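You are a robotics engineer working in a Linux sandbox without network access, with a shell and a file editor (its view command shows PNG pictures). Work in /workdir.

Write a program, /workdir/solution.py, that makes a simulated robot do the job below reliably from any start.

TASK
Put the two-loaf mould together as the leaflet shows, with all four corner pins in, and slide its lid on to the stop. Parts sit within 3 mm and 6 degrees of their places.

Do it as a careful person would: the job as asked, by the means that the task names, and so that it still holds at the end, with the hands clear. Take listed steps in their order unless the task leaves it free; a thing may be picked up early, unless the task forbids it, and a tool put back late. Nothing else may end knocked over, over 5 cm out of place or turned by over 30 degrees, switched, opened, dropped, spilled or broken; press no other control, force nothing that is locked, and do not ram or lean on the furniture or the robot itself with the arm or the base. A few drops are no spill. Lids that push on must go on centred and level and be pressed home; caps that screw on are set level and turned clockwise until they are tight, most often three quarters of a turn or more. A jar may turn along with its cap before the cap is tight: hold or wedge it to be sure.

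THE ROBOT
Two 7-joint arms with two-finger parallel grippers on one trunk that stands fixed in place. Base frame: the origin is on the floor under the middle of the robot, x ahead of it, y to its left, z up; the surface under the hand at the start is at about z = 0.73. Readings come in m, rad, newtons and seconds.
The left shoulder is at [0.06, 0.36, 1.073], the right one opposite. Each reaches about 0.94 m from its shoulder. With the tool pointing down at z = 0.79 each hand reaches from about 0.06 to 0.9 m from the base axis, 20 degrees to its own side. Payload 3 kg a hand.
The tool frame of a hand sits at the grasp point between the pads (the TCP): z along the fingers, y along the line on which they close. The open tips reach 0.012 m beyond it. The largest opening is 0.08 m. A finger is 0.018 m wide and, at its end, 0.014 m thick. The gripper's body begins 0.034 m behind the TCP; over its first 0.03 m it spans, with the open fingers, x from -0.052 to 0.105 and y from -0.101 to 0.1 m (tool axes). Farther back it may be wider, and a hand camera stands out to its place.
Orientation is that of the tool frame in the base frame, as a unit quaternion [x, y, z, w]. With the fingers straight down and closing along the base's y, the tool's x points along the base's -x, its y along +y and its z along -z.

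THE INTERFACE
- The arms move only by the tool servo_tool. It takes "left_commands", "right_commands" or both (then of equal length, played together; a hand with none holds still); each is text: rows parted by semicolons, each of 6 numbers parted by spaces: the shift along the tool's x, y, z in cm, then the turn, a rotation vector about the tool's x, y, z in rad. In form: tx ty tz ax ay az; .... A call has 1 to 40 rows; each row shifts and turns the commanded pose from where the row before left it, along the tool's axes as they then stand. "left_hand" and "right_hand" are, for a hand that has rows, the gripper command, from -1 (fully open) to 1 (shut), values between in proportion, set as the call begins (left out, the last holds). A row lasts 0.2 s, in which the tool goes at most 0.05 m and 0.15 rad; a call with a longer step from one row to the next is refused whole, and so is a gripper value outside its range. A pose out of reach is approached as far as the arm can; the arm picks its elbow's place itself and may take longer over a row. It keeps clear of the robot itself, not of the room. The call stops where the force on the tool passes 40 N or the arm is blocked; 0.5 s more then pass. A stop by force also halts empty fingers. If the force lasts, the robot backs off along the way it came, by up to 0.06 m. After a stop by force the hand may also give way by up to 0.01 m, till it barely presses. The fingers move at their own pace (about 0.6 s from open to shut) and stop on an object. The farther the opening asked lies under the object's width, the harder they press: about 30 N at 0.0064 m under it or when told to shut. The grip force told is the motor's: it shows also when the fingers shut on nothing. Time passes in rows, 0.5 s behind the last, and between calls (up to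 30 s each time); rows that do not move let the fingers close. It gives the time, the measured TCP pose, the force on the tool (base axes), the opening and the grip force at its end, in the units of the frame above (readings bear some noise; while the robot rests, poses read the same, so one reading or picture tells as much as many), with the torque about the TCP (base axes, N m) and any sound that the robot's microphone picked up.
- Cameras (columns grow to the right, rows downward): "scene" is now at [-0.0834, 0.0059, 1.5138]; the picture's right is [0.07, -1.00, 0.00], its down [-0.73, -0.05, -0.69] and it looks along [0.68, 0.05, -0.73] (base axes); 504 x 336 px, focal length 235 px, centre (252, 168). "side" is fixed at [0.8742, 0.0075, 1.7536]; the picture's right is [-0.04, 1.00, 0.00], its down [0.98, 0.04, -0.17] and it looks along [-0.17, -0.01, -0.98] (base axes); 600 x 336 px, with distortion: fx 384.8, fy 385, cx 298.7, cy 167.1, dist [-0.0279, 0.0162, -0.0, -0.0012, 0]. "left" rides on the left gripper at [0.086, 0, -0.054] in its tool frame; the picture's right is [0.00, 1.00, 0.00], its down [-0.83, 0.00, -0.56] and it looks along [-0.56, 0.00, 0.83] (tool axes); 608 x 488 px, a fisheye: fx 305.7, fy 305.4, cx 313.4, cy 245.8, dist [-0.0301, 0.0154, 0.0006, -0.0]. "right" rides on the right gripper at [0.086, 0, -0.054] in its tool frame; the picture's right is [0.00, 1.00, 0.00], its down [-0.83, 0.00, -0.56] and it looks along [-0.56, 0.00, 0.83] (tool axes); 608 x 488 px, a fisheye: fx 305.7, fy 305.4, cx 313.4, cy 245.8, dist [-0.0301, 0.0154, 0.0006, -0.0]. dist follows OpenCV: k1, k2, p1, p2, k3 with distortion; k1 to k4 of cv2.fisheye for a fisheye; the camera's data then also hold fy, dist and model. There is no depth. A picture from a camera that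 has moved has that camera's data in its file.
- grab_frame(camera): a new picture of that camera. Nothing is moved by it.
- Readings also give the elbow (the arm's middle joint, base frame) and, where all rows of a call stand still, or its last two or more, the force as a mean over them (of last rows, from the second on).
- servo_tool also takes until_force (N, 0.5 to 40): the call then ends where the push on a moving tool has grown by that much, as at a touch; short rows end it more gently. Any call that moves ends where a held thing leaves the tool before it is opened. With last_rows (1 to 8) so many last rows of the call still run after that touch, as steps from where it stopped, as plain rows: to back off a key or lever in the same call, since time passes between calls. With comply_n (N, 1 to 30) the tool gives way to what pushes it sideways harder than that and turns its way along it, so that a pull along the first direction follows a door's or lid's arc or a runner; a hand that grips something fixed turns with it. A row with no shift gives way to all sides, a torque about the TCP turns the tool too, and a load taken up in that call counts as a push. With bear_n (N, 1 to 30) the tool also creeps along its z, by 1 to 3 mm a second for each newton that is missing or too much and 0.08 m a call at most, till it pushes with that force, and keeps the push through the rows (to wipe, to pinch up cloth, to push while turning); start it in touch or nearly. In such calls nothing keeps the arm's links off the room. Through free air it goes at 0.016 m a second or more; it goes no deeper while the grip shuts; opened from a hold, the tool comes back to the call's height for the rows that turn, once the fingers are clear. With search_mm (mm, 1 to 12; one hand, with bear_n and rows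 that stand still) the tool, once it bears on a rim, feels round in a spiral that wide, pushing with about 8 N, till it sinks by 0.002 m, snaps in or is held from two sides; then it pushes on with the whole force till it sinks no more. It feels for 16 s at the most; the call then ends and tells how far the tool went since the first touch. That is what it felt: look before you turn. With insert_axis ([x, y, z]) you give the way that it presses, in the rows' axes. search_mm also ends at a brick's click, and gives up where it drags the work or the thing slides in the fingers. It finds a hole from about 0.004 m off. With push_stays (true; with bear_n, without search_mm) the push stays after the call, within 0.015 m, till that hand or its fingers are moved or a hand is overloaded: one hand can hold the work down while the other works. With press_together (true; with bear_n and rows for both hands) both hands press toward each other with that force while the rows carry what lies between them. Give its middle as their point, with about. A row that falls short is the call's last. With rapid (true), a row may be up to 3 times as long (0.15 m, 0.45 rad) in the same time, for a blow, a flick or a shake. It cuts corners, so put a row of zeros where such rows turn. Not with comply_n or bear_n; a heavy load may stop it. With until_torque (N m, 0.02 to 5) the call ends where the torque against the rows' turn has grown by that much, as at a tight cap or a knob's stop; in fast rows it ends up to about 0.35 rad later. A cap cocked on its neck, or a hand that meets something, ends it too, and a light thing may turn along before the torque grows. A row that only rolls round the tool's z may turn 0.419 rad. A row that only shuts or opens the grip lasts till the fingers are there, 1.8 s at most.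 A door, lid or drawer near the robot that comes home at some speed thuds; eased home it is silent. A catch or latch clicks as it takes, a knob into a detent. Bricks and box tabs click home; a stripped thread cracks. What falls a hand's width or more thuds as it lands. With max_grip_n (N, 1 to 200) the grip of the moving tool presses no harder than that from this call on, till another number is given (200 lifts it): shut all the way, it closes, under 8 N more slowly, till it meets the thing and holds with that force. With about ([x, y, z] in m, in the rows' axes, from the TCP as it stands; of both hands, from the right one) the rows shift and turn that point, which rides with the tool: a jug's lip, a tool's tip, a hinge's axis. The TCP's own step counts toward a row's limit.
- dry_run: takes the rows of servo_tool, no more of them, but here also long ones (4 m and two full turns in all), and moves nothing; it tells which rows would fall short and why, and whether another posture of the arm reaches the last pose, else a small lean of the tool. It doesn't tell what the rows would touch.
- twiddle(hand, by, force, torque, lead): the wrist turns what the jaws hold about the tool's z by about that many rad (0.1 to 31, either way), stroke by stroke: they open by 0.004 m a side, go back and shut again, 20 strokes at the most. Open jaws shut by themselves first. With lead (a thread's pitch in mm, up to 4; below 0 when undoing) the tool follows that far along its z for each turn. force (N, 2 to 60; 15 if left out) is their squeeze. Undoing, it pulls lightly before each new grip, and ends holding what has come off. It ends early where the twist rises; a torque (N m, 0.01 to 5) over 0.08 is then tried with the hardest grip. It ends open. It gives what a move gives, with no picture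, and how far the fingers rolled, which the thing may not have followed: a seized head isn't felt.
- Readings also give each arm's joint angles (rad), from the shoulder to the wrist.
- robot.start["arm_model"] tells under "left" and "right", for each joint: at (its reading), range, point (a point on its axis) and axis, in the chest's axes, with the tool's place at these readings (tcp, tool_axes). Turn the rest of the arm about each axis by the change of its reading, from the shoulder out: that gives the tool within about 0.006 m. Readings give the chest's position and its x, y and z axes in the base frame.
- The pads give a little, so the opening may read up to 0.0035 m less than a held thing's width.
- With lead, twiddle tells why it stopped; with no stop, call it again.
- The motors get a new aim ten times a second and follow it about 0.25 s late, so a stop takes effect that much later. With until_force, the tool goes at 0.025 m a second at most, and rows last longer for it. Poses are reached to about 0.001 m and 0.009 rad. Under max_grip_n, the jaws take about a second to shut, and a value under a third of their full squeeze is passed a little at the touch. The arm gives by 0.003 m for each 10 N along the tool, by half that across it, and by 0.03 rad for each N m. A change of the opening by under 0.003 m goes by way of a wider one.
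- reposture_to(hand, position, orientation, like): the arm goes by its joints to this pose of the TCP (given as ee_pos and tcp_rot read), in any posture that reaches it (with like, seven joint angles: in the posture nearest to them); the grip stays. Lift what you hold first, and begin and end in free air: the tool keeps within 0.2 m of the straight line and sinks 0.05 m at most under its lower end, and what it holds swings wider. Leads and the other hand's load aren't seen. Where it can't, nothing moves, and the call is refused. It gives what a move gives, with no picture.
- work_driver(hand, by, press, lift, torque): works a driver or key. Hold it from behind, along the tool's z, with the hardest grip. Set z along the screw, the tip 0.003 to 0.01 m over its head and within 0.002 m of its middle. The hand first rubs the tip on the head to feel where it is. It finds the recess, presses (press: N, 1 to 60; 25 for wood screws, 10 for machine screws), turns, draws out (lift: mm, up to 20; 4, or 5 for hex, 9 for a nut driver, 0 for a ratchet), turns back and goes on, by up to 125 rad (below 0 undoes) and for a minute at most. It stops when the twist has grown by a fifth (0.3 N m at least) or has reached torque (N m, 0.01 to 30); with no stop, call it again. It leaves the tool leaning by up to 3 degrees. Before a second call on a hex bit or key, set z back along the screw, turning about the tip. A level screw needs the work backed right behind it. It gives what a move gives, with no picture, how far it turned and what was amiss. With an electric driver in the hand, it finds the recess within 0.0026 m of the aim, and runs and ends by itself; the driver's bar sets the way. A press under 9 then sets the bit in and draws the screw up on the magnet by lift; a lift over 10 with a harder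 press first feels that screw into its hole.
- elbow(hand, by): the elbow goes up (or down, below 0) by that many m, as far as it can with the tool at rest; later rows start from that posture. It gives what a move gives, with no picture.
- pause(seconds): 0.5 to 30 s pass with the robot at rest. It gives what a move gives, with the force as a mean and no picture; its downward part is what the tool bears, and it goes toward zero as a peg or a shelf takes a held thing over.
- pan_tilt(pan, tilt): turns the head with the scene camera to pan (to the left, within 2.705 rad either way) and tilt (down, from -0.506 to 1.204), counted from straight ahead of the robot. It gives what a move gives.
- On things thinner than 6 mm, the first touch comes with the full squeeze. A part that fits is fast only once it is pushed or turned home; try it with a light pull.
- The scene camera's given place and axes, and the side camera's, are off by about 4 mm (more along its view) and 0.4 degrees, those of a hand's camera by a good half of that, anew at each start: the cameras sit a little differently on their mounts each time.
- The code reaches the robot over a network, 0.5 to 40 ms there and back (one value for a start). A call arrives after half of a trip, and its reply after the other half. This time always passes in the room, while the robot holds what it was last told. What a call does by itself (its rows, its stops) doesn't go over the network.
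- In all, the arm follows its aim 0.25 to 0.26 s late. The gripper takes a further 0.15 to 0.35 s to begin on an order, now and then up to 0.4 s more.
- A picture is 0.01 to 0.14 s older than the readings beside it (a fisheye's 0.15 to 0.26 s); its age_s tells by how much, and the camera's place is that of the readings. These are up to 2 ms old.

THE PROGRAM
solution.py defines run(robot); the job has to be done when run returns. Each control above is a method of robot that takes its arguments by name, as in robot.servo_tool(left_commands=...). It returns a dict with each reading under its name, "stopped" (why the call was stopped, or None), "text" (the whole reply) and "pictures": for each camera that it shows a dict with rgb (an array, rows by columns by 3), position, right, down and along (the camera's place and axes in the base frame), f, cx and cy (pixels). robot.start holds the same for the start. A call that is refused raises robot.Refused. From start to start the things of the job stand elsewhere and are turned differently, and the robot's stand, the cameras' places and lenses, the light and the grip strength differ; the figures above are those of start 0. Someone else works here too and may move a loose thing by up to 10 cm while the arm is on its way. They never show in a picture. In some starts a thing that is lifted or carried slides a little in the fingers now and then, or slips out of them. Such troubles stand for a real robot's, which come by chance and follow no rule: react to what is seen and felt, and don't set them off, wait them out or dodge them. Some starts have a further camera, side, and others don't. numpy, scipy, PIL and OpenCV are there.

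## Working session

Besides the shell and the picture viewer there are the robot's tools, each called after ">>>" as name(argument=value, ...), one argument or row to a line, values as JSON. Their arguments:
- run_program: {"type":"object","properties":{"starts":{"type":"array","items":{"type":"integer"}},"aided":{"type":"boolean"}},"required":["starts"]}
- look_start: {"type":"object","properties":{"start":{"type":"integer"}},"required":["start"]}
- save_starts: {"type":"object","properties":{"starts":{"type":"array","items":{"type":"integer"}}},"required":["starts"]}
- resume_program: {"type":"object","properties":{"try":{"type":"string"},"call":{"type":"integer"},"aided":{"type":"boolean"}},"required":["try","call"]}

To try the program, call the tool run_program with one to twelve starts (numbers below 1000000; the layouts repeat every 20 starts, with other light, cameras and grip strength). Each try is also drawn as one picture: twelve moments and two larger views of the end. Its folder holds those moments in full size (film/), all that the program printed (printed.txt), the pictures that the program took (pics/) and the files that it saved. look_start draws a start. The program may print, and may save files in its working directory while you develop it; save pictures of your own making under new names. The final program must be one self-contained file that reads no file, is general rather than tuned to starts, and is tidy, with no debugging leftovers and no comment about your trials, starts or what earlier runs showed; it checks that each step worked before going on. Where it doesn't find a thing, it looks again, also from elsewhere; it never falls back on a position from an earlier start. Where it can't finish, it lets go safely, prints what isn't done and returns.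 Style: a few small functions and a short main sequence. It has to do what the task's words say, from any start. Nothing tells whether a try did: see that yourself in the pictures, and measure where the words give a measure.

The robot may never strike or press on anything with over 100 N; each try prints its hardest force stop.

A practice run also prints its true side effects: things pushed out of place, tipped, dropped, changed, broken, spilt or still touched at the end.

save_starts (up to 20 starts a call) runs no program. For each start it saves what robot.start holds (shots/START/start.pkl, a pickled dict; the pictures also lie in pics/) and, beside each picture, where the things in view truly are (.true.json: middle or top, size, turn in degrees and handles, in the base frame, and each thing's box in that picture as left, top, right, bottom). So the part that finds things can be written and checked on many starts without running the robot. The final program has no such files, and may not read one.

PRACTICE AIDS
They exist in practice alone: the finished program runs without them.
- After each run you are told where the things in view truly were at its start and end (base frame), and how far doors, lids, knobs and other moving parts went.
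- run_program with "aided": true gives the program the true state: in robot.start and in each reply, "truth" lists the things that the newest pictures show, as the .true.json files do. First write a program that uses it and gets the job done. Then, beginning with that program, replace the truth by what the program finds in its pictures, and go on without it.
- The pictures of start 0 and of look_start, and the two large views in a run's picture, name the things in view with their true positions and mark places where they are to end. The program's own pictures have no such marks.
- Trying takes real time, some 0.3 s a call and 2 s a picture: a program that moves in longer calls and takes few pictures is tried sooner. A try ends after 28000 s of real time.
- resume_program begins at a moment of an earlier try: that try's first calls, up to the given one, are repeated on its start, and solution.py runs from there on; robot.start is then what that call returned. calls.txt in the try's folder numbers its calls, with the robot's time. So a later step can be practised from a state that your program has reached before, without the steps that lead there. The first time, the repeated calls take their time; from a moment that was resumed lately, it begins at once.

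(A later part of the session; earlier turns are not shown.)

```bash
cd /workdir && cat src/d_rig.py src/e_bench.py
```

```text
# ---------------------------------------------------------------- the robot

FLIP = np.diag([-1.0, 1.0, -1.0, 1.0])       # from a hand's upright frame (z up, camera at -x) to its tool frame
WRIST_MIDDLE = {'left': -70, 'right': 60}    # the yaw in the middle of each wrist's range
SHOULDERS = {'left': (60, 360, 1073), 'right': (60, -360, 1073)}
PARKED = {'left': frame(470, 400, 990), 'right': frame(470, -420, 990)}


def hand_at(x, y, z, yaw=0.0, lean=0.0):
    """A pose of a hand whose fingers point down, or by lean away from its camera."""
    return frame(x, y, z, yaw, -lean)


def coordinates(hand, pose):
    """Place and angles of a hand, with the yaw counted within the range of its wrist."""
    yaw, pitch, roll = Rotation.from_matrix(pose[:3, :3]).as_euler('ZYX', degrees=True)
    return np.r_[pose[:3, 3], WRIST_MIDDLE[hand] + wrap(yaw - WRIST_MIDDLE[hand]), pitch, roll]


def row(start, end):
    """The servo row that leads from one pose of a hand to another."""
    step = untwist(FLIP @ inv(start) @ end @ FLIP)
    return ' '.join(f'{value:.5f}' for value in (*step[:3] / 10, *np.radians(step[3:])))


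def overreach(hand, pose):
    """How much farther than the arm comfortably stretches its wrist would be from the shoulder."""
    x, y, z = carry(inv(pose), SHOULDERS[hand])
    return np.hypot(np.hypot(x, y) - 88, z - 210) - 707


class Rig:
    """The robot: moves its hands to poses, keeps the readings and takes pictures."""

    def __init__(self, robot):
        self.robot, self.state = robot, robot.start
        self.aim = self.tools()
        self.mounts = {hand: Body('camera', None, inv(self.aim[hand]) @ camera_pose(self.state['pictures'][hand]), hand)
                       for hand in HANDS}
        self.settled = True

    def tool(self, hand):
        pose = frame(*np.array(self.state[hand + '_ee_pos']) * 1000)
        pose[:3, :3] = Rotation.from_quat(self.state[hand + '_tcp_rot']).as_matrix()
        return pose @ FLIP

    def tools(self):
        return {hand: self.tool(hand) for hand in HANDS}

    def opening(self, hand):
        return self.state[hand + '_width'] * 1000

    def force(self, hand):
        return np.array(self.state[hand + '_wrist_force'])

    def holds(self, hand, width):
        return abs(self.opening(hand) - width) < 2.5 and self.state[hand + '_grasp_force'] > 8

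    def settle(self):
        if not self.settled:
            self.state, self.settled = self.robot.pause(seconds=0.8), True

    def look(self, hand):
        self.settle()
        picture = self.robot.grab_frame(camera=hand)['pictures'][hand]
        return View(hand, picture, self.mounts[hand], self.tools(), {h: self.opening(h) for h in HANDS})

    def move(self, hand, *goals, step=46.0, opening=None, rest=0, **options):
        """Leads the aim through the goals in rows of at most step mm. False if the robot stopped on the way."""
        path = [self.aim[hand]]
        for goal in goals:
            start, end = coordinates(hand, path[-1]), coordinates(hand, goal)
            count = int(max(np.linalg.norm((end - start)[:3]) / step, np.linalg.norm((end - start)[3:]) / 8.2)) + 1
            path += [frame(*c) for c in np.linspace(start, end, count + 1)[1:]]
        path += [path[-1]] * rest
        if opening is not None:
            options[hand + '_hand'] = 1 - opening / 40
        self.settled = False
        for first in range(0, len(path) - 1, 40):
            piece = path[first:first + 41]
            options[hand + '_commands'] = ';'.join(map(row, piece, piece[1:]))
            self.state = self.robot.servo_tool(**options)
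            astray = self.state['stopped'] or distance(self.tool(hand), piece[-1]) > 12
            self.aim[hand] = self.tool(hand) if astray else piece[-1]
            if self.state['stopped']:
                return False
        return True

    def travel(self, hand, *goals, **options):
        """A long move through free air, after which the aim is reckoned anew from where the hand is."""
        arrived = self.move(hand, *goals, **options)
        self.aim[hand] = self.tool(hand)
        return arrived

    def home_in(self, hand, goal):
        """A short move that is corrected till the friction of the joints leaves no error worth the name."""
        tips = np.array([(-50, 0, -50), (50, 0, -50)])
        for attempt in range(5):
            if not self.move(hand, goal, step=5, **({} if attempt else {'until_force': 12})):
                return False
            miss = inv(goal) @ self.tool(hand)
            if (abs(carry(miss, tips) - tips) < (0.7, 0.7, 1.2)).all():
                break
            self.aim[hand] = goal @ twist(0.6 * untwist(miss))
        return True

    def grip(self, hand, opening, **options):
        return self.move(hand, opening=opening, rest=1, **options)


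# ---------------------------------------------------------------- the things on the table

ON_TABLE = (15, 15, 0, 0, 0, 8)              # tolerances of a fit: shifts along and turns about a thing's own axes
PLAY = (0.4, 0.3, 0, 0.4, 0, 0.15)
IN_HOLDER = (1.5, 1, 1, 0.7, 0.7, 0.5)
GRIPPED = (1, 0.4, 0.3, 0.2, 0.15, 0.5)      # these three along and about the hand's axes
SLID = (2, 0.4, 3, 0.2, 0.2, 0.5)
SLID_AND_TURNED = (4, 0.4, 4, 0.2, 3, 0.5)
FOUND = 0.55                                 # the share of agreeing edges above which a fit is believed
FOUND_AGAIN = 0.35                           # the same for a thing that was seen there a moment ago


class Trouble(Exception):
    """A step did not work out."""


def require(condition, otherwise):
    if not condition:
        raise Trouble(otherwise)


class Seat(Body):
    """A place for a part on a bearer, with the poses by which the part nears it; it is looked at from the first."""

    def __init__(self, bearer, pose, *ways):
        super().__init__('seat', None, pose, bearer)
        self.ways = ways


class Part(Body):
    """A part of the mould: its places in the holder and in the mould, and how it is gripped."""

    def __init__(self, name, shape, home, seat, hand, grasp, width, opening):
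        super().__init__(name, shape, home.pose, home.bearer)
        self.home, self.seat = home, seat
        self.hand, self.grasp, self.width, self.opening = hand, grasp, width, opening

    def in_place(self):
        return self.pose is self.seat.pose


def kit(base, rack, block):
    """The parts in the order of the leaflet."""
    tongue, shank = (frame(0, 0, 28), frame(0, 0, 15)), (frame(0, 0, 60), frame(0, 0, 41))
    between_sides = (frame(0, 15, 95, 15), frame(0, 15, 74, 15), frame(0, 15, 63, 15), frame(0, 15, 62),
                     frame(0, 2, 45), frame(0, 2, 16), frame(0, 0, 13))
    sides = [Part(name, SIDE, Seat(rack, frame(0, y, 15.6), *tongue),
                  Seat(base, frame(yaw=yaw) @ frame(0, -44), *tongue),
                  'left', frame(0, 2.5, 58, yaw), width=9, opening=30)
             for name, y, yaw in (('near side', 56, 0), ('far side', 12, 180))]
    ends = [Part(name, END, Seat(rack, frame(94 * s, -40, 15.6), *tongue),
                 Seat(base, frame(100 * s, 0, 0, 90 * s), *between_sides),
                 'left', frame(x, 0, 43, 180), width=4, opening=20)
            for name, s, x in (('left end', -1, 0), ('right end', 1, -18))]
    pins = [Part(f'pin {k + 1}', PIN, Seat(block, frame(45 * k - 67.5, 0, 45), *shank),
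                 Seat(base, frame(117.2 * s, 34 * t, 28, 180), *shank),
                 'right', frame(0, 0, 17), width=15.6, opening=32)
            for k, (s, t) in enumerate([(-1, 1), (-1, -1), (1, 1), (1, -1)])]
    divider = Part('divider', DIVIDER, Seat(rack, frame(0, -45, 5), *tongue),
                   Seat(base, frame(yaw=90), frame(0, 0, 105), frame(0, 0, 73)),
                   'left', frame(0, 0, 43), width=4, opening=32)
    lid = Part('lid', LID, Seat(None, None, frame(0, 0, 45)),
               Seat(base, frame(0, 0, 70), frame(220, 0, 22), frame(220, 0, 5.3)),
               'right', frame(0, 0, 19.5, -90), width=44, opening=62)
    return [*sides, *ends, *pins, divider, lid]


class Bench:
    """The robot and what it knows of the things on the table."""

    def __init__(self, robot):
        self.rig = Rig(robot)
        self.base, self.rack, self.block = Body('base', BASE), Body('rack', RACK), Body('pin holder', BLOCK)
        self.parts = kit(self.base, self.rack, self.block)
        self.lid, self.first_hole = self.parts[-1], self.parts[4].home
        self.bodies = [self.base, self.rack, self.block, *self.parts]

    def group(self, *bearers):
        """The bodies with all that they bear."""
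        return [body for body in self.bodies if body in bearers or body.bearer in bearers]

    def refine(self, view, body, slack=ON_TABLE, reaches=(5, 3, 2, 2)):
        """Fits a body to the picture, with what it bears free within its play. Returns the share of agreeing edges."""
        borne = {part: part.pose for part in self.parts if part.bearer is body}
        share = fit([view], [body, *borne], self.bodies, {body: slack} | {part: PLAY for part in borne}, reaches)
        for part, pose in borne.items():
            part.pose = pose
        return share

    def fits(self, view, body, poses, slack):
        """The shares and poses of fits that begin at these poses."""
        before, tried = body.pose, []
        for body.pose in poses:
            tried.append((self.refine(view, body, slack), body.pose))
        body.pose = before
        return tried

    def inspect(self, view, part):
        """Measures how a held part lies in the fingers, where it may have slid or turned."""
        def merit(entry):
            slip = untwist(entry[1] @ inv(part.pose))
            return entry[0] - 0.012 * min(np.linalg.norm(slip[:3]), 6) - 0.03 * min(abs(slip[4]), 6)

        overlap = carry(part.pose, part.shape.top * UP)[2] + 12
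        firm = np.array([0.35 if part.shape is SIDE else 1, 1, 1, 1, 1, 1])     # a side shows few crosswise edges
        tried = self.fits(view, part, [part.pose], firm * GRIPPED)
        tried += self.fits(view, part, [part.pose @ frame(0, 0, -z) for z in np.arange(-3, overlap, 3)], firm * SLID)
        if part.shape is not SIDE and max(share for share, _ in tried) < 0.7:
            slips = [frame(0, 0, z, 0, turn) @ part.pose for z in (0, -6) for turn in (-12, -6, 0, 6, 12)]
            tried += self.fits(view, part, slips, SLID_AND_TURNED)
        share, pose = max(tried, key=merit)
        if share > 0.5:
            part.pose = pose

    def sight(self, view, part, seat):
        """Looks for a part in a seat, where it may also stand proud or lean, and notes how. False if it is not seen."""
        part.pose, part.bearer = seat.pose, seat.bearer
        for z, roll in ((0, 0), (5, 0), (10, 0), (0, 8), (0, -8), (0, 5), (0, -5)):
            (share, pose), = self.fits(view, part, [seat.pose @ frame(0, 0, z, roll=roll)], IN_HOLDER)
            off = untwist(inv(seat.pose) @ pose)
            if share > 0.5:
                if abs(off[:3]).max() > 2.2 or abs(off[3:]).max() > 3:
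                    part.pose = pose
                return True
        part.pose, part.bearer = part.home.pose, part.home.bearer
        return False

    def adopt(self, view, body, poses):
        """Gives a thing on the table the best of the fits that begin at these poses. False if none is good."""
        share, pose = max(self.fits(view, body, poses, ON_TABLE), key=lambda entry: entry[0], default=(0, None))
        if share > FOUND:
            body.pose = pose
        return share > FOUND

    def search(self, view, body, around, span):
        """Looks for a thing on the table within span of a pose and 45 degrees of its turn. True if it is found."""
        x, y, z = around[:3, 3]
        area = max(x - span, 560), x + span, max(y - span, -385), y + span
        turns = [frame(0, 0, z, yaw_of(around) + turn) for turn in np.arange(-45, 46, 2.5)]
        return self.adopt(view, body, sweep(view, body, self.group(body), area, turns))

    def spot(self, view, body, bar=FOUND):
        """Brings the pose of a thing on the table up to date. False if the picture does not show it."""
        before = body.pose
        if self.refine(view, body, reaches=(8, 5, 3, 2)) > bar:
            return True
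        body.pose = before
        return self.search(view, body, before, 120)

    def relief(self, points, but, margin=0):
        """How high the table and the things on it, but one, reach at the places of the points."""
        heights = np.full(points.shape[:-1], TABLE)
        for body in set(self.bodies) - {but}:
            pose = body.place()
            places = carry(inv(pose), points)[..., :2]
            for low, high in body.shape.boxes:
                over = ((places > low[:2] - margin) & (places < high[:2] + margin)).all(-1)
                heights = np.maximum(heights, over * (pose[2, 3] + high[2]))
        return heights

    def glimpse(self, view, pin):
        """Looks for a lying pin by its colour, on the table and on the things. True if it is found."""
        cells = np.stack(np.broadcast_arrays(*np.mgrid[550:920:2, -385:250:2], TABLE), -1)
        cells[..., 2] = self.relief(cells, pin) + 7.8
        brass = view.brass(cells)
        brass[brass] = view.sees(cells[brass], self.bodies)
        head = cells.reshape(-1, 3)[cv2.GaussianBlur(np.float32(brass), (0, 0), 4).argmax()]
        axis = np.outer(range(-12, 50), (1, 0, 0))
        poses = [frame(*head, yaw) for yaw in range(0, 360, 3)]
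        return self.adopt(view, pin, [pose for pose in poses if view.brass(carry(pose, axis)).mean() > 0.75])

    def has_room(self, part, goal):
        """Whether the hand, opened for the part, can come down to this pose without touching another thing."""
        lattice = np.mgrid[0:1:13j, 0:1:37j, 0:1:4j].reshape(3, -1).T
        points = carry(goal, np.concatenate([low + lattice * (high - low) for low, high in hand_boxes(part.opening)]))
        return (overreach(part.hand, goal) < 0 and abs(wrap(yaw_of(goal) - WRIST_MIDDLE[part.hand])) < 160
                and (points[:, 2] + 2 > self.relief(points, part, margin=1)).all())
```

```bash
cd /workdir && cat src/f_job.py; cat exp.py; cat build.sh
```

```text
# ---------------------------------------------------------------- getting about and finding things

TRAVEL = 910.0      # the height of the fingers at which what they carry clears everything


def aloft(pose):
    return shifted(pose, max(TRAVEL - pose[2, 3], 0) * UP)


def hop(rig, hand, goal, **options):
    """Goes up, over and, ready to stop at a touch, down to the goal."""
    here = rig.aim[hand]
    near = distance(goal, here, level=True) < 12 and abs(wrap(yaw_of(goal) - yaw_of(here))) < 18
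    arrived = near or rig.travel(hand, aloft(here), aloft(goal), **options)
    if arrived and (near or goal[2, 3] < TRAVEL):
        arrived = rig.move(hand, goal, step=5, until_force=12, **options)
    require(arrived, f'the {hand} hand was stopped on its way')


def rise(rig, hand, by):
    rig.travel(hand, shifted(rig.aim[hand], by * UP), step=12)


def park(rig, hand):
    if distance(rig.tool(hand), PARKED[hand]) > 20:
        hop(rig, hand, PARKED[hand])


def overlook(rig, hand, place, **options):
    """Pictures of a place on the table from well above it, from one vantage point after another."""
    for dx, dy in ((-70, 0), (-140, 70), (-140, -70)):
        hop(rig, hand, hand_at(np.clip(place[0, 3] + dx, 520, 700), place[1, 3] + dy, 980), **options)
        yield rig.look(hand)


def survey(bench, hand, y, things):
    """Finds the things (given with their height and rough turn) around y, and how the hand's camera sits."""
    mount, pads, views = bench.rig.mounts[hand], Body('pads', PADS, np.eye(4), hand), []
    for view in overlook(bench.rig, hand, frame(760, y), opening=80):
        views.append(view)
        fit(views, [pads], [], {mount: (3, 3, 3, 0.05, 0.05, 0.05)}, (10, 7, 5, 3, 2))
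        missing = [thing.name for thing, (z, yaw) in things.items()
                   if not thing.known() and not bench.search(view, thing, frame(760, y, TABLE + z, yaw), 200)]
        if not missing:
            slack = {mount: (1, 1, 1, 0.15, 0.15, 0.15)} | {thing: ON_TABLE for thing in things}
            fit(views, [pads, *bench.group(*things)], bench.bodies, slack, (4, 3, 2))
            return
    raise Trouble(f'the {missing[0]} was not found')


def locate(bench, hand, thing, bar=FOUND):
    """Measures where a thing is now, from further up if the hand does not see it from where it is."""
    view = bench.rig.look(hand)
    if bench.spot(view, thing, bar):
        return view
    for view in overlook(bench.rig, hand, thing.pose):
        if bench.search(view, thing, thing.pose, 230):
            return view
    raise Trouble(f'the {thing.name} was not found')


def close_in(bench, hand, thing, goal, **options):
    """Brings the hand to goal(), a pose reckoned from the thing, till a picture from there confirms that pose."""
    for bar in (FOUND, FOUND_AGAIN, FOUND_AGAIN, FOUND_AGAIN):
        hop(bench.rig, hand, goal(), **options)
        view = locate(bench, hand, thing, bar)
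        if distance(goal(), bench.rig.tool(hand)) < 8:
            return view
    raise Trouble(f'the {hand} hand did not get to the {thing.name}')


# ---------------------------------------------------------------- handling parts

def leaning(hand, part, upright, places):
    """The grasp with the least lean at which the hand reaches the part at all the places, its body clear of it."""
    grasps = [shifted(upright, max(part.shape.top - 27 + 0.4 * abs(lean) - upright[2, 3], 0) * UP)
              @ hand_at(0, 0, 0, 0, lean) for lean in sorted(range(-26, 27, 2), key=abs)]
    return min(grasps, key=lambda grasp: max(0, *(overreach(hand, place @ grasp) for place in places)))


def hover(bench, hand, part, upright, destination):
    """Brings the open fingers over a part. Returns the picture from there and the grasp to take it with."""
    def grasp():
        return leaning(hand, part, upright, [part.place(), destination])

    def above():
        return shifted(part.place() @ grasp(), 60 * UP)

    view = close_in(bench, hand, part.bearer or part, above, opening=part.opening)
    return view, grasp()


def pick(bench, hand, part, upright, destination):
    """Takes a part from where it stands, with a grasp that also reaches its destination."""
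    _, grasp = hover(bench, hand, part, upright, destination)
    rig, goal = bench.rig, part.place() @ grasp
    if rig.home_in(hand, shifted(goal, 30 * UP)):
        rig.move(hand, goal, step=5, until_force=8)
    require(distance(rig.tool(hand), goal) < 4, f'the fingers met something on their way to the {part.name}')
    require(any(rig.grip(hand, 0, max_grip_n=100) for _ in range(3)) and rig.holds(hand, part.width),
            f'the {part.name} was missed')
    off = untwist(inv(goal) @ rig.tool(hand)) * ((0, 0, 1, 0, 0, 0) if part.shape is PIN else (1, 0, 1, 0, 1, 0))
    part.pose, part.bearer = inv(grasp @ twist(off)), hand
    require(rig.move(hand, aloft(rig.aim[hand]), step=11) and rig.holds(hand, part.width),
            f'the {part.name} did not come along')


def let_go(rig, part, seat):
    hand, part.pose, part.bearer = part.bearer, seat.pose, seat.bearer
    rig.grip(hand, part.opening)
    rise(rig, hand, 60)


def tool_for(part, seat, way):
    """The pose of the hand at which the part that it holds is this far from the seat."""
    return seat.place() @ way @ inv(part.pose)


def lead(rig, part, seat, *ways, **options):
    """Moves the held part through poses reckoned from the seat. Returns how far from the seat it ends, in x, y, z."""
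    rig.move(part.bearer, *[tool_for(part, seat, way) for way in ways], **options)
    require(rig.holds(part.bearer, part.width), f'the {part.name} slipped out')
    return (inv(seat.place()) @ part.place(rig.tools()))[:3, 3]


def hold_over(bench, part, seat):
    """Brings the carried part to the start of its way into the seat, and measures both of them in one picture."""
    rig, hand = bench.rig, part.bearer
    view = close_in(bench, hand, seat.bearer, lambda: tool_for(part, seat, seat.ways[0]))
    require(rig.holds(hand, part.width), f'the {part.name} slipped out')
    bench.inspect(view, part)
    require(rig.home_in(hand, tool_for(part, seat, seat.ways[1])), f'the {part.name} met something above its place')


def push_in(rig, part, seat):
    """Lowers the part into the seat, and stirs it with a light push where it lands on a rim."""
    if seat.ways[2:]:
        lead(rig, part, seat, *seat.ways[2:], step=5, until_force=15)
        require(not rig.state['stopped'] and rig.home_in(part.bearer, tool_for(part, seat, seat.ways[-1])),
                f'the {part.name} caught on its way down')
    for low_enough, radius in ((1.5, 2), (5.5, 3.5), (5.5, None)):
        height = lead(rig, part, seat, frame(0, 0, -3), step=3, until_force=20)[2]
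        if height < -1.5:
            height = lead(rig, part, seat, frame(0, 0, height - 8), step=2, until_force=10)[2]
            require(rig.state['stopped'] or rig.force(part.bearer)[2] > 2, f'the {part.name} met no floor')
        if height < low_enough:
            return
        if radius:
            circle = [frame(radius * np.cos(a), radius * np.sin(a), height - 3) for a in np.arange(13) * np.pi / 6]
            lead(rig, part, seat, frame(0, 0, height - 3), *circle, frame(0, 0, height - 3), until_force=20)
    raise Trouble(f'the {part.name} did not go in')


def slide_on(rig, lid, seat):
    """Feels for the ends of the lips with the lid's hooks, sinks the lid onto the walls and slides it to its stop."""
    def to(x, y, z, **options):
        return lead(rig, lid, seat, frame(x, y, z), **options)

    start, _, height = seat.ways[1][:3, 3]
    for y in (0, 1.5, -1.5, 0, 3, -3):
        rig.home_in(lid.bearer, tool_for(lid, seat, frame(start - 6, y, height)))
        x = to(198, y, height, step=1.2, until_force=3)[0] + 1.5
        to(x, y, height)
        z = to(x, y, -3, step=1, until_force=2.5)[2] + 0.3
        to(x, y, z)
        if to(185, y, z, step=2, until_force=5)[0] < 192:
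            if any(to(-6, y, z + 0.7, step=5, until_force=9)[0] < 2 for _ in range(3)):
                return
        to(start - 6, y, z, step=5)
    raise Trouble('the lid did not slide on')


def find_upright(bench, hand, part):
    """Looks for a part in its seat if the hand is over that, and where it came from. False if it is in neither."""
    over_seat = distance(part.seat.place(), bench.rig.tool(hand), level=True) < 60
    for seat in (part.seat, part.home) if over_seat else (part.home,):
        part.pose, part.bearer = seat.pose, seat.bearer
        if seat.bearer is None:
            return bool(locate(bench, hand, part))
        view, _ = hover(bench, hand, part, part.grasp, seat.place())
        if bench.sight(view, part, seat):
            return True
    views = overlook(bench.rig, hand, part.home.place())
    return any(bench.spot(view, part.home.bearer) and bench.sight(view, part, part.home) for view in views)


def find_lying(bench, pin):
    """Looks around the pin holder and the mould for a pin that lies on its side. False if none is seen."""
    pin.shape, pin.pose, pin.bearer = LYING_PIN, None, None
    pin.home = Seat(bench.block, frame(-73, 0, 52.6, 180), frame(0, 0, 60), frame(0, 0, 15))
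    views = (view for body in (bench.block, bench.base) for view in overlook(bench.rig, pin.hand, body.pose))
    return any(bench.glimpse(view, pin) for view in views)


def recover(bench, hand, part):
    """Gets the hand clear after a step went wrong, and finds the part again if it is not held."""
    rig = bench.rig
    if part.bearer == hand and rig.holds(hand, part.width):
        return rise(rig, hand, 50)
    rig.grip(hand, part.opening)
    rise(rig, hand, 40)
    found = part.shape is not LYING_PIN and find_upright(bench, hand, part)
    require(found or part.shape in (PIN, LYING_PIN) and find_lying(bench, part), f'the {part.name} is lost')


def persist(step, remedy):
    """Repeats a step, with the remedy in between, till it works."""
    for _ in range(5):
        try:
            return step()
        except Trouble:
            remedy()
    return step()


def set_down(bench, part):
    """Puts a held part into its holder or onto its place on the table, and lets go once it rests there."""
    rig, home = bench.rig, part.home
    hop(rig, part.bearer, tool_for(part, home, home.ways[0]))
    if home.bearer:
        with suppress(Trouble):
            hold_over(bench, part, home)
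            push_in(rig, part, home)
    offset = lead(rig, part, home, frame(0, 0, -8), step=4, until_force=8)
    require(np.linalg.norm(offset) < 45, f'the {part.name} could not be set down')
    let_go(rig, part, home)


# ---------------------------------------------------------------- a pin that has fallen over

LYING_GRIPS = [     # place and turn of the hand, width held, and how far the shutting fingers may have to turn the pin
    ((0, 0, 0), 15.6, (0, 20, -20)),
    *[((x, 0, 0), 5.8, (0, 22, -22, 45, -45)) for x in (36, 46)],
    *[((20, y, 90), 68, (0,)) for y in (0, 5.5, -5.5)]]


def pick_lying(bench, pin):
    """Takes a lying pin across its head, across its shank or end to end, wherever the hand has room."""
    for lean, ((x, y, yaw), pin.width, turns), side in product((0, -30), LYING_GRIPS, (0, 180)):
        for turn in turns:
            grasp, aligned = (hand_at(x, y, 0, yaw + side + t, lean) @ frame(0, 0, 5 - lean / 10) for t in (turn, 0))
            pin.opening = pin.width + 8 + 0.4 * abs(turn)
            if bench.has_room(pin, pin.pose @ grasp):
                pick(bench, pin.hand, pin, grasp, pin.pose)
                pin.pose = inv(aligned)
                return
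    raise Trouble(f'the {pin.name} lies where the hand cannot take it')


def stand_up(bench, pin):
    """Lays a fallen pin on the holder, takes it anew by its head and, with the hand level, stands it in the holder."""
    if pin.bearer != pin.hand:
        pick_lying(bench, pin)
    set_down(bench, pin)
    require(find_lying(bench, pin) and distance(pin.pose, pin.home.place()) < 18, f'the {pin.name} rolled away')
    pin.width, pin.opening = 15.6, 32
    pick(bench, pin.hand, pin, hand_at(0, 0, 6, 0, 10), pin.pose)
    turned = frame(*bench.rig.aim[pin.hand][:3, 3], -75)
    hop(bench.rig, pin.hand, turned)
    pin.shape, pin.pose, pin.home = PIN, pin.pose @ LAID, bench.first_hole
    set_down(bench, pin)
    bench.rig.travel(pin.hand, aloft(bench.rig.aim[pin.hand]), turned)
    require(find_upright(bench, pin.hand, pin), f'the {pin.name} does not stand in the holder')


# ---------------------------------------------------------------- the job

def corners(body):
    low, high = body.shape.boxes[0]
    return carry(body.pose, [(x, y, 0) for x in (low[0], high[0]) for y in (low[1], high[1])])


def draw_base(bench, goal):
    """Hooks the tips of the open fingers into the base's near slot and tows it to the goal, or beside that."""
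    def hook(y, z):
        return hand_at(0, y, z, 90, 15)

    rig, base = bench.rig, bench.base
    close_in(bench, 'right', base, lambda: base.pose @ hook(-30, 60), opening=60)
    require(rig.home_in('right', base.pose @ hook(-30, 24)), 'the fingers met something above the base')
    rig.move('right', base.pose @ hook(-30, 8), step=4, until_force=6)
    z = rig.tool('right')[2, 3] - base.pose[2, 3]
    require(10.5 < z < 18, 'the fingers did not land on the base')
    way = (goal - base.pose)[:3, 3]
    way[1] = np.clip(way[1], -0.4 * abs(way[0]), 0.4 * abs(way[0]))
    end = frame(*base.pose[:3, 3] + way, yaw_of(goal))
    if rig.move('right', base.pose @ hook(-30, z - 5), base.pose @ hook(-43, z - 6), step=4):
        rig.move('right', end @ hook(-43, z - 6), step=12)
        towed = rig.aim['right'] @ inv(hook(-43, z - 6))
        base.pose = frame(*towed[:2, 3], end[2, 3], yaw_of(towed))
    rig.move('right', base.pose @ hook(-41, z + 6), base.pose @ hook(-43, z + 60), step=25)
    locate(bench, 'right', base)
    require(abs(base.pose - end)[0, 3] < 12 and abs(yaw_of(inv(end) @ base.pose)) < 5,
            'the base could not be drawn within reach')


def working_place(bench):
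    """Where both hands reach all of the base: near the front of the table, between the rack and the pin holder."""
    left, right = corners(bench.rack)[:, 1].min() - 131, corners(bench.block)[:, 1].max() + 131
    return frame(632, max(min(left - 22, -30), min((left + right) / 2, right + 22)), TABLE + 16, -90)


def make_room(bench):
    """Swaps the places of the lid and the base, whose far slot the hands do not reach where it lies."""
    def hold_lid_aside():
        if lid.bearer is None:
            pick(bench, 'left', lid, lid.grasp @ frame(yaw=180), target @ behind)
        hop(rig, 'left', frame(660, 230, 870, -90) @ inv(lid.pose))
        require(rig.holds('left', lid.width), 'the lid slipped out')

    def lay_lid_behind():
        if lid.bearer is None:
            hold_lid_aside()
        set_down(bench, lid)
        locate(bench, 'left', lid)
        require(distance(lid.pose, lid.home.pose) < 12, 'the lid does not lie behind the base')

    rig, lid, target, behind = bench.rig, bench.lid, working_place(bench), frame(0, 130, -8)
    lid.home.pose = lid.pose
    persist(hold_lid_aside, lambda: recover(bench, 'left', lid))
    persist(lambda: draw_base(bench, target), lambda: rise(rig, 'right', 30))
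    park(rig, 'right')
    lid.home.pose = bench.base.pose @ behind
    persist(lay_lid_behind, lambda: recover(bench, 'left', lid))


def install(bench, part):
    """Takes a part to its seat in the mould, till a picture shows it there."""
    def attempt():
        if part.in_place():
            return
        if part.shape is LYING_PIN:
            stand_up(bench, part)
        if part.bearer != part.hand:
            pick(bench, part.hand, part, part.grasp, part.seat.place())
        hold_over(bench, part, part.seat)
        (slide_on if part is bench.lid else push_in)(bench.rig, part, part.seat)
        let_go(bench.rig, part, part.seat)
        bench.sight(locate(bench, part.hand, bench.base), part, part.seat)
        require(part.in_place(), f'the {part.name} does not sit in its place')

    park(bench.rig, HANDS[part.hand == 'left'])
    persist(attempt, lambda: recover(bench, part.hand, part))


def withdraw(bench):
    """Takes the hands away from the work, an empty one first; the other puts back what it still holds."""
    rig = bench.rig
    held = {part.bearer: part for part in bench.parts if part.bearer in HANDS and rig.holds(part.bearer, part.width)}
    for hand in sorted(HANDS, key=lambda hand: hand in held):
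        with suppress(Trouble, rig.robot.Refused):
            if hand in held:
                set_down(bench, held[hand])
            park(rig, hand)


def run(robot):
    bench = Bench(robot)
    try:
        survey(bench, 'right', -170, {bench.base: (16, -90), bench.lid: (8, -90), bench.block: (0, 0)})
        park(bench.rig, 'right')
        survey(bench, 'left', 140, {bench.rack: (0, 0)})
        make_room(bench)
        for part in bench.parts:
            install(bench, part)
    except (Trouble, robot.Refused) as trouble:
        print(f'Stopped: {trouble}. Not in place:', ', '.join(p.name for p in bench.parts if not p.in_place()))
    withdraw(bench)

_ho=hold_over;_done=set();_in=install
def hold_over(bench,part,seat):
    if part.shape is PIN and seat is part.seat and part.name not in _done:
        _done.add(part.name);rig=bench.rig
        rng=np.random.default_rng(int(bench.block.pose[0,3]*7)+int(part.name[-1]))
        a,e=coordinates('right',rig.aim['right']),coordinates('right',aloft(tool_for(part,seat,seat.ways[0])))
        f=min(rng.uniform(10,140)/np.linalg.norm((e-a)[:2]),.9)
        rig.travel('right',frame(*a+f*(e-a)));rig.grip('right',22);print('RES dropped',part.name,rig.tool('right')[:2,3])
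        raise Trouble('dropped')
    return _ho(bench,part,seat)
def install(bench,part):
    if part.name in('divider','lid'): return
    try: _in(bench,part);print('RES in',part.name)
    except Trouble as t:
        print('RES FAILED',part.name,t)
        if part.shape is not LYING_PIN: raise
        if part.bearer=='right': set_down(bench,part)
        bench.bodies.remove(part) if part.pose is None else None
        part.bearer=None
#!/bin/bash
# build.sh [final|dev|exp]
cd /workdir
case $1 in
final) cat src/*.py > solution.py;;
exp) cat src/*.py state.py exp.py hooks.py > solution.py;;
*) cat src/*.py hooks.py > solution.py;;
esac
python3 -m py_compile solution.py
```

```bash
cd /workdir && grep -n -E 'RES|!T|TRUE brass' runs/024_start{17,3,7}/printed.txt | grep -v 'RES in [a-z]* \(side\|end\)' | cut -c10-200 | tail -n +17
```

```text
start17/printed.txt:446:  !TROUBLE the pin 2 lies where the hand cannot take it
start17/printed.txt:456:  !TROUBLE the pin 2 lies where the hand cannot take it
start17/printed.txt:457:RES FAILED pin 2 the pin 2 lies where the hand cannot take it
start17/printed.txt:471:RES dropped pin 3 [ 723.3 -262.1]
start17/printed.txt:472:  !TROUBLE dropped
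start17/printed.txt:479:      TRUE brass corner pin [ 822. -217.  738.] yaw 20.0 tilt 90
start17/printed.txt:503:  !TROUBLE the pin holder was not found
start17/printed.txt:504:RES FAILED pin 3 the pin holder was not found
start3/printed.txt:68:      TRUE brass thumb nut [830. 480. 750.] yaw -90.0 tilt 0
start3/printed.txt:150:      TRUE brass thumb nut [765. 480. 750.] yaw -90.0 tilt 0
start3/printed.txt:253:RES dropped pin 1 [ 657.8 -290.2]
start3/printed.txt:254:  !TROUBLE dropped
start3/printed.txt:260:      TRUE brass corner pin [ 551. -275.  738.] yaw -100.0 tilt 90
start3/printed.txt:300:  RES room 15.6 [ 0.  0. -0.]
start3/printed.txt:314:      TRUE brass corner pin [ 637. -303.  843.] yaw -86.0 tilt 90
start3/printed.txt:335:      TRUE brass corner pin [ 636. -303.  783.] yaw -86.0 tilt 90
start3/printed.txt:353:      TRUE brass corner pin [ 659. -300.  832.] yaw 19.0 tilt 1
start3/printed.txt:372:      TRUE brass corner pin [ 658. -301.  771.] yaw 19.0 tilt 0
start3/printed.txt:388:      TRUE brass corner pin [667.  82. 829.] yaw 105.0 tilt 0
start3/printed.txt:409:      TRUE brass corner pin [666.  80. 770.] yaw 105.0 tilt 1
start3/printed.txt:413:RES in pin 1
start3/printed.txt:426:RES dropped pin 2 [ 667.6 -178.6]
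start3/printed.txt:427:  !TROUBLE dropped
start3/printed.txt:434:      TRUE brass corner pin [ 666. -198.  743.] yaw 36.0 tilt 99
start3/printed.txt:474:  RES room 15.6 [ 0. -0. -0.]
start3/printed.txt:503:  !TROUBLE the right hand was stopped on its way
start3/printed.txt:512:  RES room 15.6 [0. 0. 0.]
start3/printed.txt:539:  !TROUBLE the pin 2 was not found
start3/printed.txt:548:  RES room 15.6 [0. 0. 0.]
start3/printed.txt:575:  !TROUBLE the pin 2 was not found
start3/printed.txt:584:  RES room 15.6 [0. 0. 0.]
start3/printed.txt:611:  !TROUBLE the pin 2 was not found
start3/printed.txt:620:  RES room 15.6 [0. 0. 0.]
start3/printed.txt:637:      TRUE brass corner pin [ 637. -304.  848.] yaw 104.0 tilt 99
start3/printed.txt:658:      TRUE brass corner pin [ 636. -303.  783.] yaw 94.0 tilt 90
start3/printed.txt:674:      TRUE brass corner pin [ 658. -302.  832.] yaw 138.0 tilt 0
start3/printed.txt:694:      TRUE brass corner pin [ 658. -303.  771.] yaw 138.0 tilt 0
start3/printed.txt:710:      TRUE brass corner pin [598.  81. 828.] yaw -135.0 tilt 0
start3/printed.txt:730:      TRUE brass corner pin [598.  80. 770.] yaw -135.0 tilt 1
start3/printed.txt:734:RES in pin 2
start3/printed.txt:749:RES dropped pin 3 [ 689.6 -195.3]
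start3/printed.txt:750:  !TROUBLE dropped
start3/printed.txt:757:      TRUE brass corner pin [ 759. -249.  738.] yaw -61.0 tilt 90
start3/printed.txt:809:  !TROUBLE the pin 3 lies where the hand cannot take it
start3/printed.txt:818:  !TROUBLE the pin 3 lies where the hand cannot take it
start3/printed.txt:827:  !TROUBLE the pin 3 lies where the hand cannot take it
start3/printed.txt:835:  !TROUBLE the pin 3 lies where the hand cannot take it
start3/printed.txt:843:  !TROUBLE the pin 3 lies where the hand cannot take it
start3/printed.txt:844:RES FAILED pin 3 the pin 3 lies where the hand cannot take it
start3/printed.txt:858:RES dropped pin 4 [ 767.4 -273.9]
start3/printed.txt:859:  !TROUBLE dropped
start3/printed.txt:866:      TRUE brass corner pin [ 767. -274.  809.] yaw -73.0 tilt 0
start3/printed.txt:962:  !TROUBLE the pin holder was not found
start3/printed.txt:963:RES FAILED pin 4 the pin holder was not found
start7/printed.txt:65:      TRUE brass thumb nut [765. 480. 750.] yaw -90.0 tilt 0
start7/printed.txt:258:RES dropped pin 1 [ 623.5 -192.6]
start7/printed.txt:259:  !TROUBLE dropped
start7/printed.txt:266:      TRUE brass corner pin [ 610. -203.  738.] yaw 85.0 tilt 90
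start7/printed.txt:314:  RES room 68 [20.  0. 90.]
start7/printed.txt:327:      TRUE brass corner pin [ 585. -295.  844.] yaw -86.0 tilt 90
start7/printed.txt:361:      TRUE brass corner pin [ 586. -317.  783.] yaw 94.0 tilt 90
start7/printed.txt:365:  !TROUBLE the pin 1 rolled away
start7/printed.txt:374:  RES room 15.6 [0. 0. 0.]
start7/printed.txt:391:      TRUE brass corner pin [ 589. -295.  843.] yaw 94.0 tilt 90
start7/printed.txt:411:      TRUE brass corner pin [ 589. -296.  783.] yaw 94.0 tilt 90
start7/printed.txt:428:      TRUE brass corner pin [ 612. -296.  832.] yaw -166.0 tilt 0
start7/printed.txt:453:      TRUE brass corner pin [ 611. -296.  771.] yaw -166.0 tilt 0
start7/printed.txt:467:      TRUE brass corner pin [666.  85. 830.] yaw -78.0 tilt 0
start7/printed.txt:490:      TRUE brass corner pin [666.  86. 770.] yaw -78.0 tilt 1
start7/printed.txt:494:RES in pin 1
start7/printed.txt:508:RES dropped pin 2 [ 647.6 -246.2]
start7/printed.txt:509:  !TROUBLE dropped
start7/printed.txt:516:      TRUE brass corner pin [ 645. -222.  738.] yaw 9.0 tilt 90
start7/printed.txt:556:  RES room 15.6 [  0.   0. 180.]
start7/printed.txt:570:      TRUE brass corner pin [ 587. -299.  843.] yaw -87.0 tilt 90
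start7/printed.txt:597:      TRUE brass corner pin [ 593. -296.  783.] yaw -86.0 tilt 90
start7/printed.txt:614:      TRUE brass corner pin [ 616. -296.  833.] yaw -82.0 tilt 0
start7/printed.txt:636:      TRUE brass corner pin [ 611. -296.  771.] yaw -81.0 tilt 0
start7/printed.txt:651:      TRUE brass corner pin [598.  86. 831.] yaw 4.0 tilt 0
start7/printed.txt:672:      TRUE brass corner pin [599.  86. 770.] yaw 4.0 tilt 1
start7/printed.txt:676:RES in pin 2
start7/printed.txt:689:RES dropped pin 3 [ 697.9 -277.3]
start7/printed.txt:690:  !TROUBLE dropped
start7/printed.txt:697:      TRUE brass corner pin [  670. -1123.     8.] yaw 157.0 tilt 90
start7/printed.txt:744:  !TROUBLE the pin 3 is lost
start7/printed.txt:745:RES FAILED pin 3 the pin 3 is lost
start7/printed.txt:759:RES dropped pin 4 [ 690.5 -235.4]
start7/printed.txt:760:  !TROUBLE dropped
start7/printed.txt:767:      TRUE brass corner pin [ 685. -204.  738.] yaw 165.0 tilt 90
start7/printed.txt:791:  !TROUBLE the pin holder was not found
start7/printed.txt:792:RES FAILED pin 4 the pin holder was not found
```

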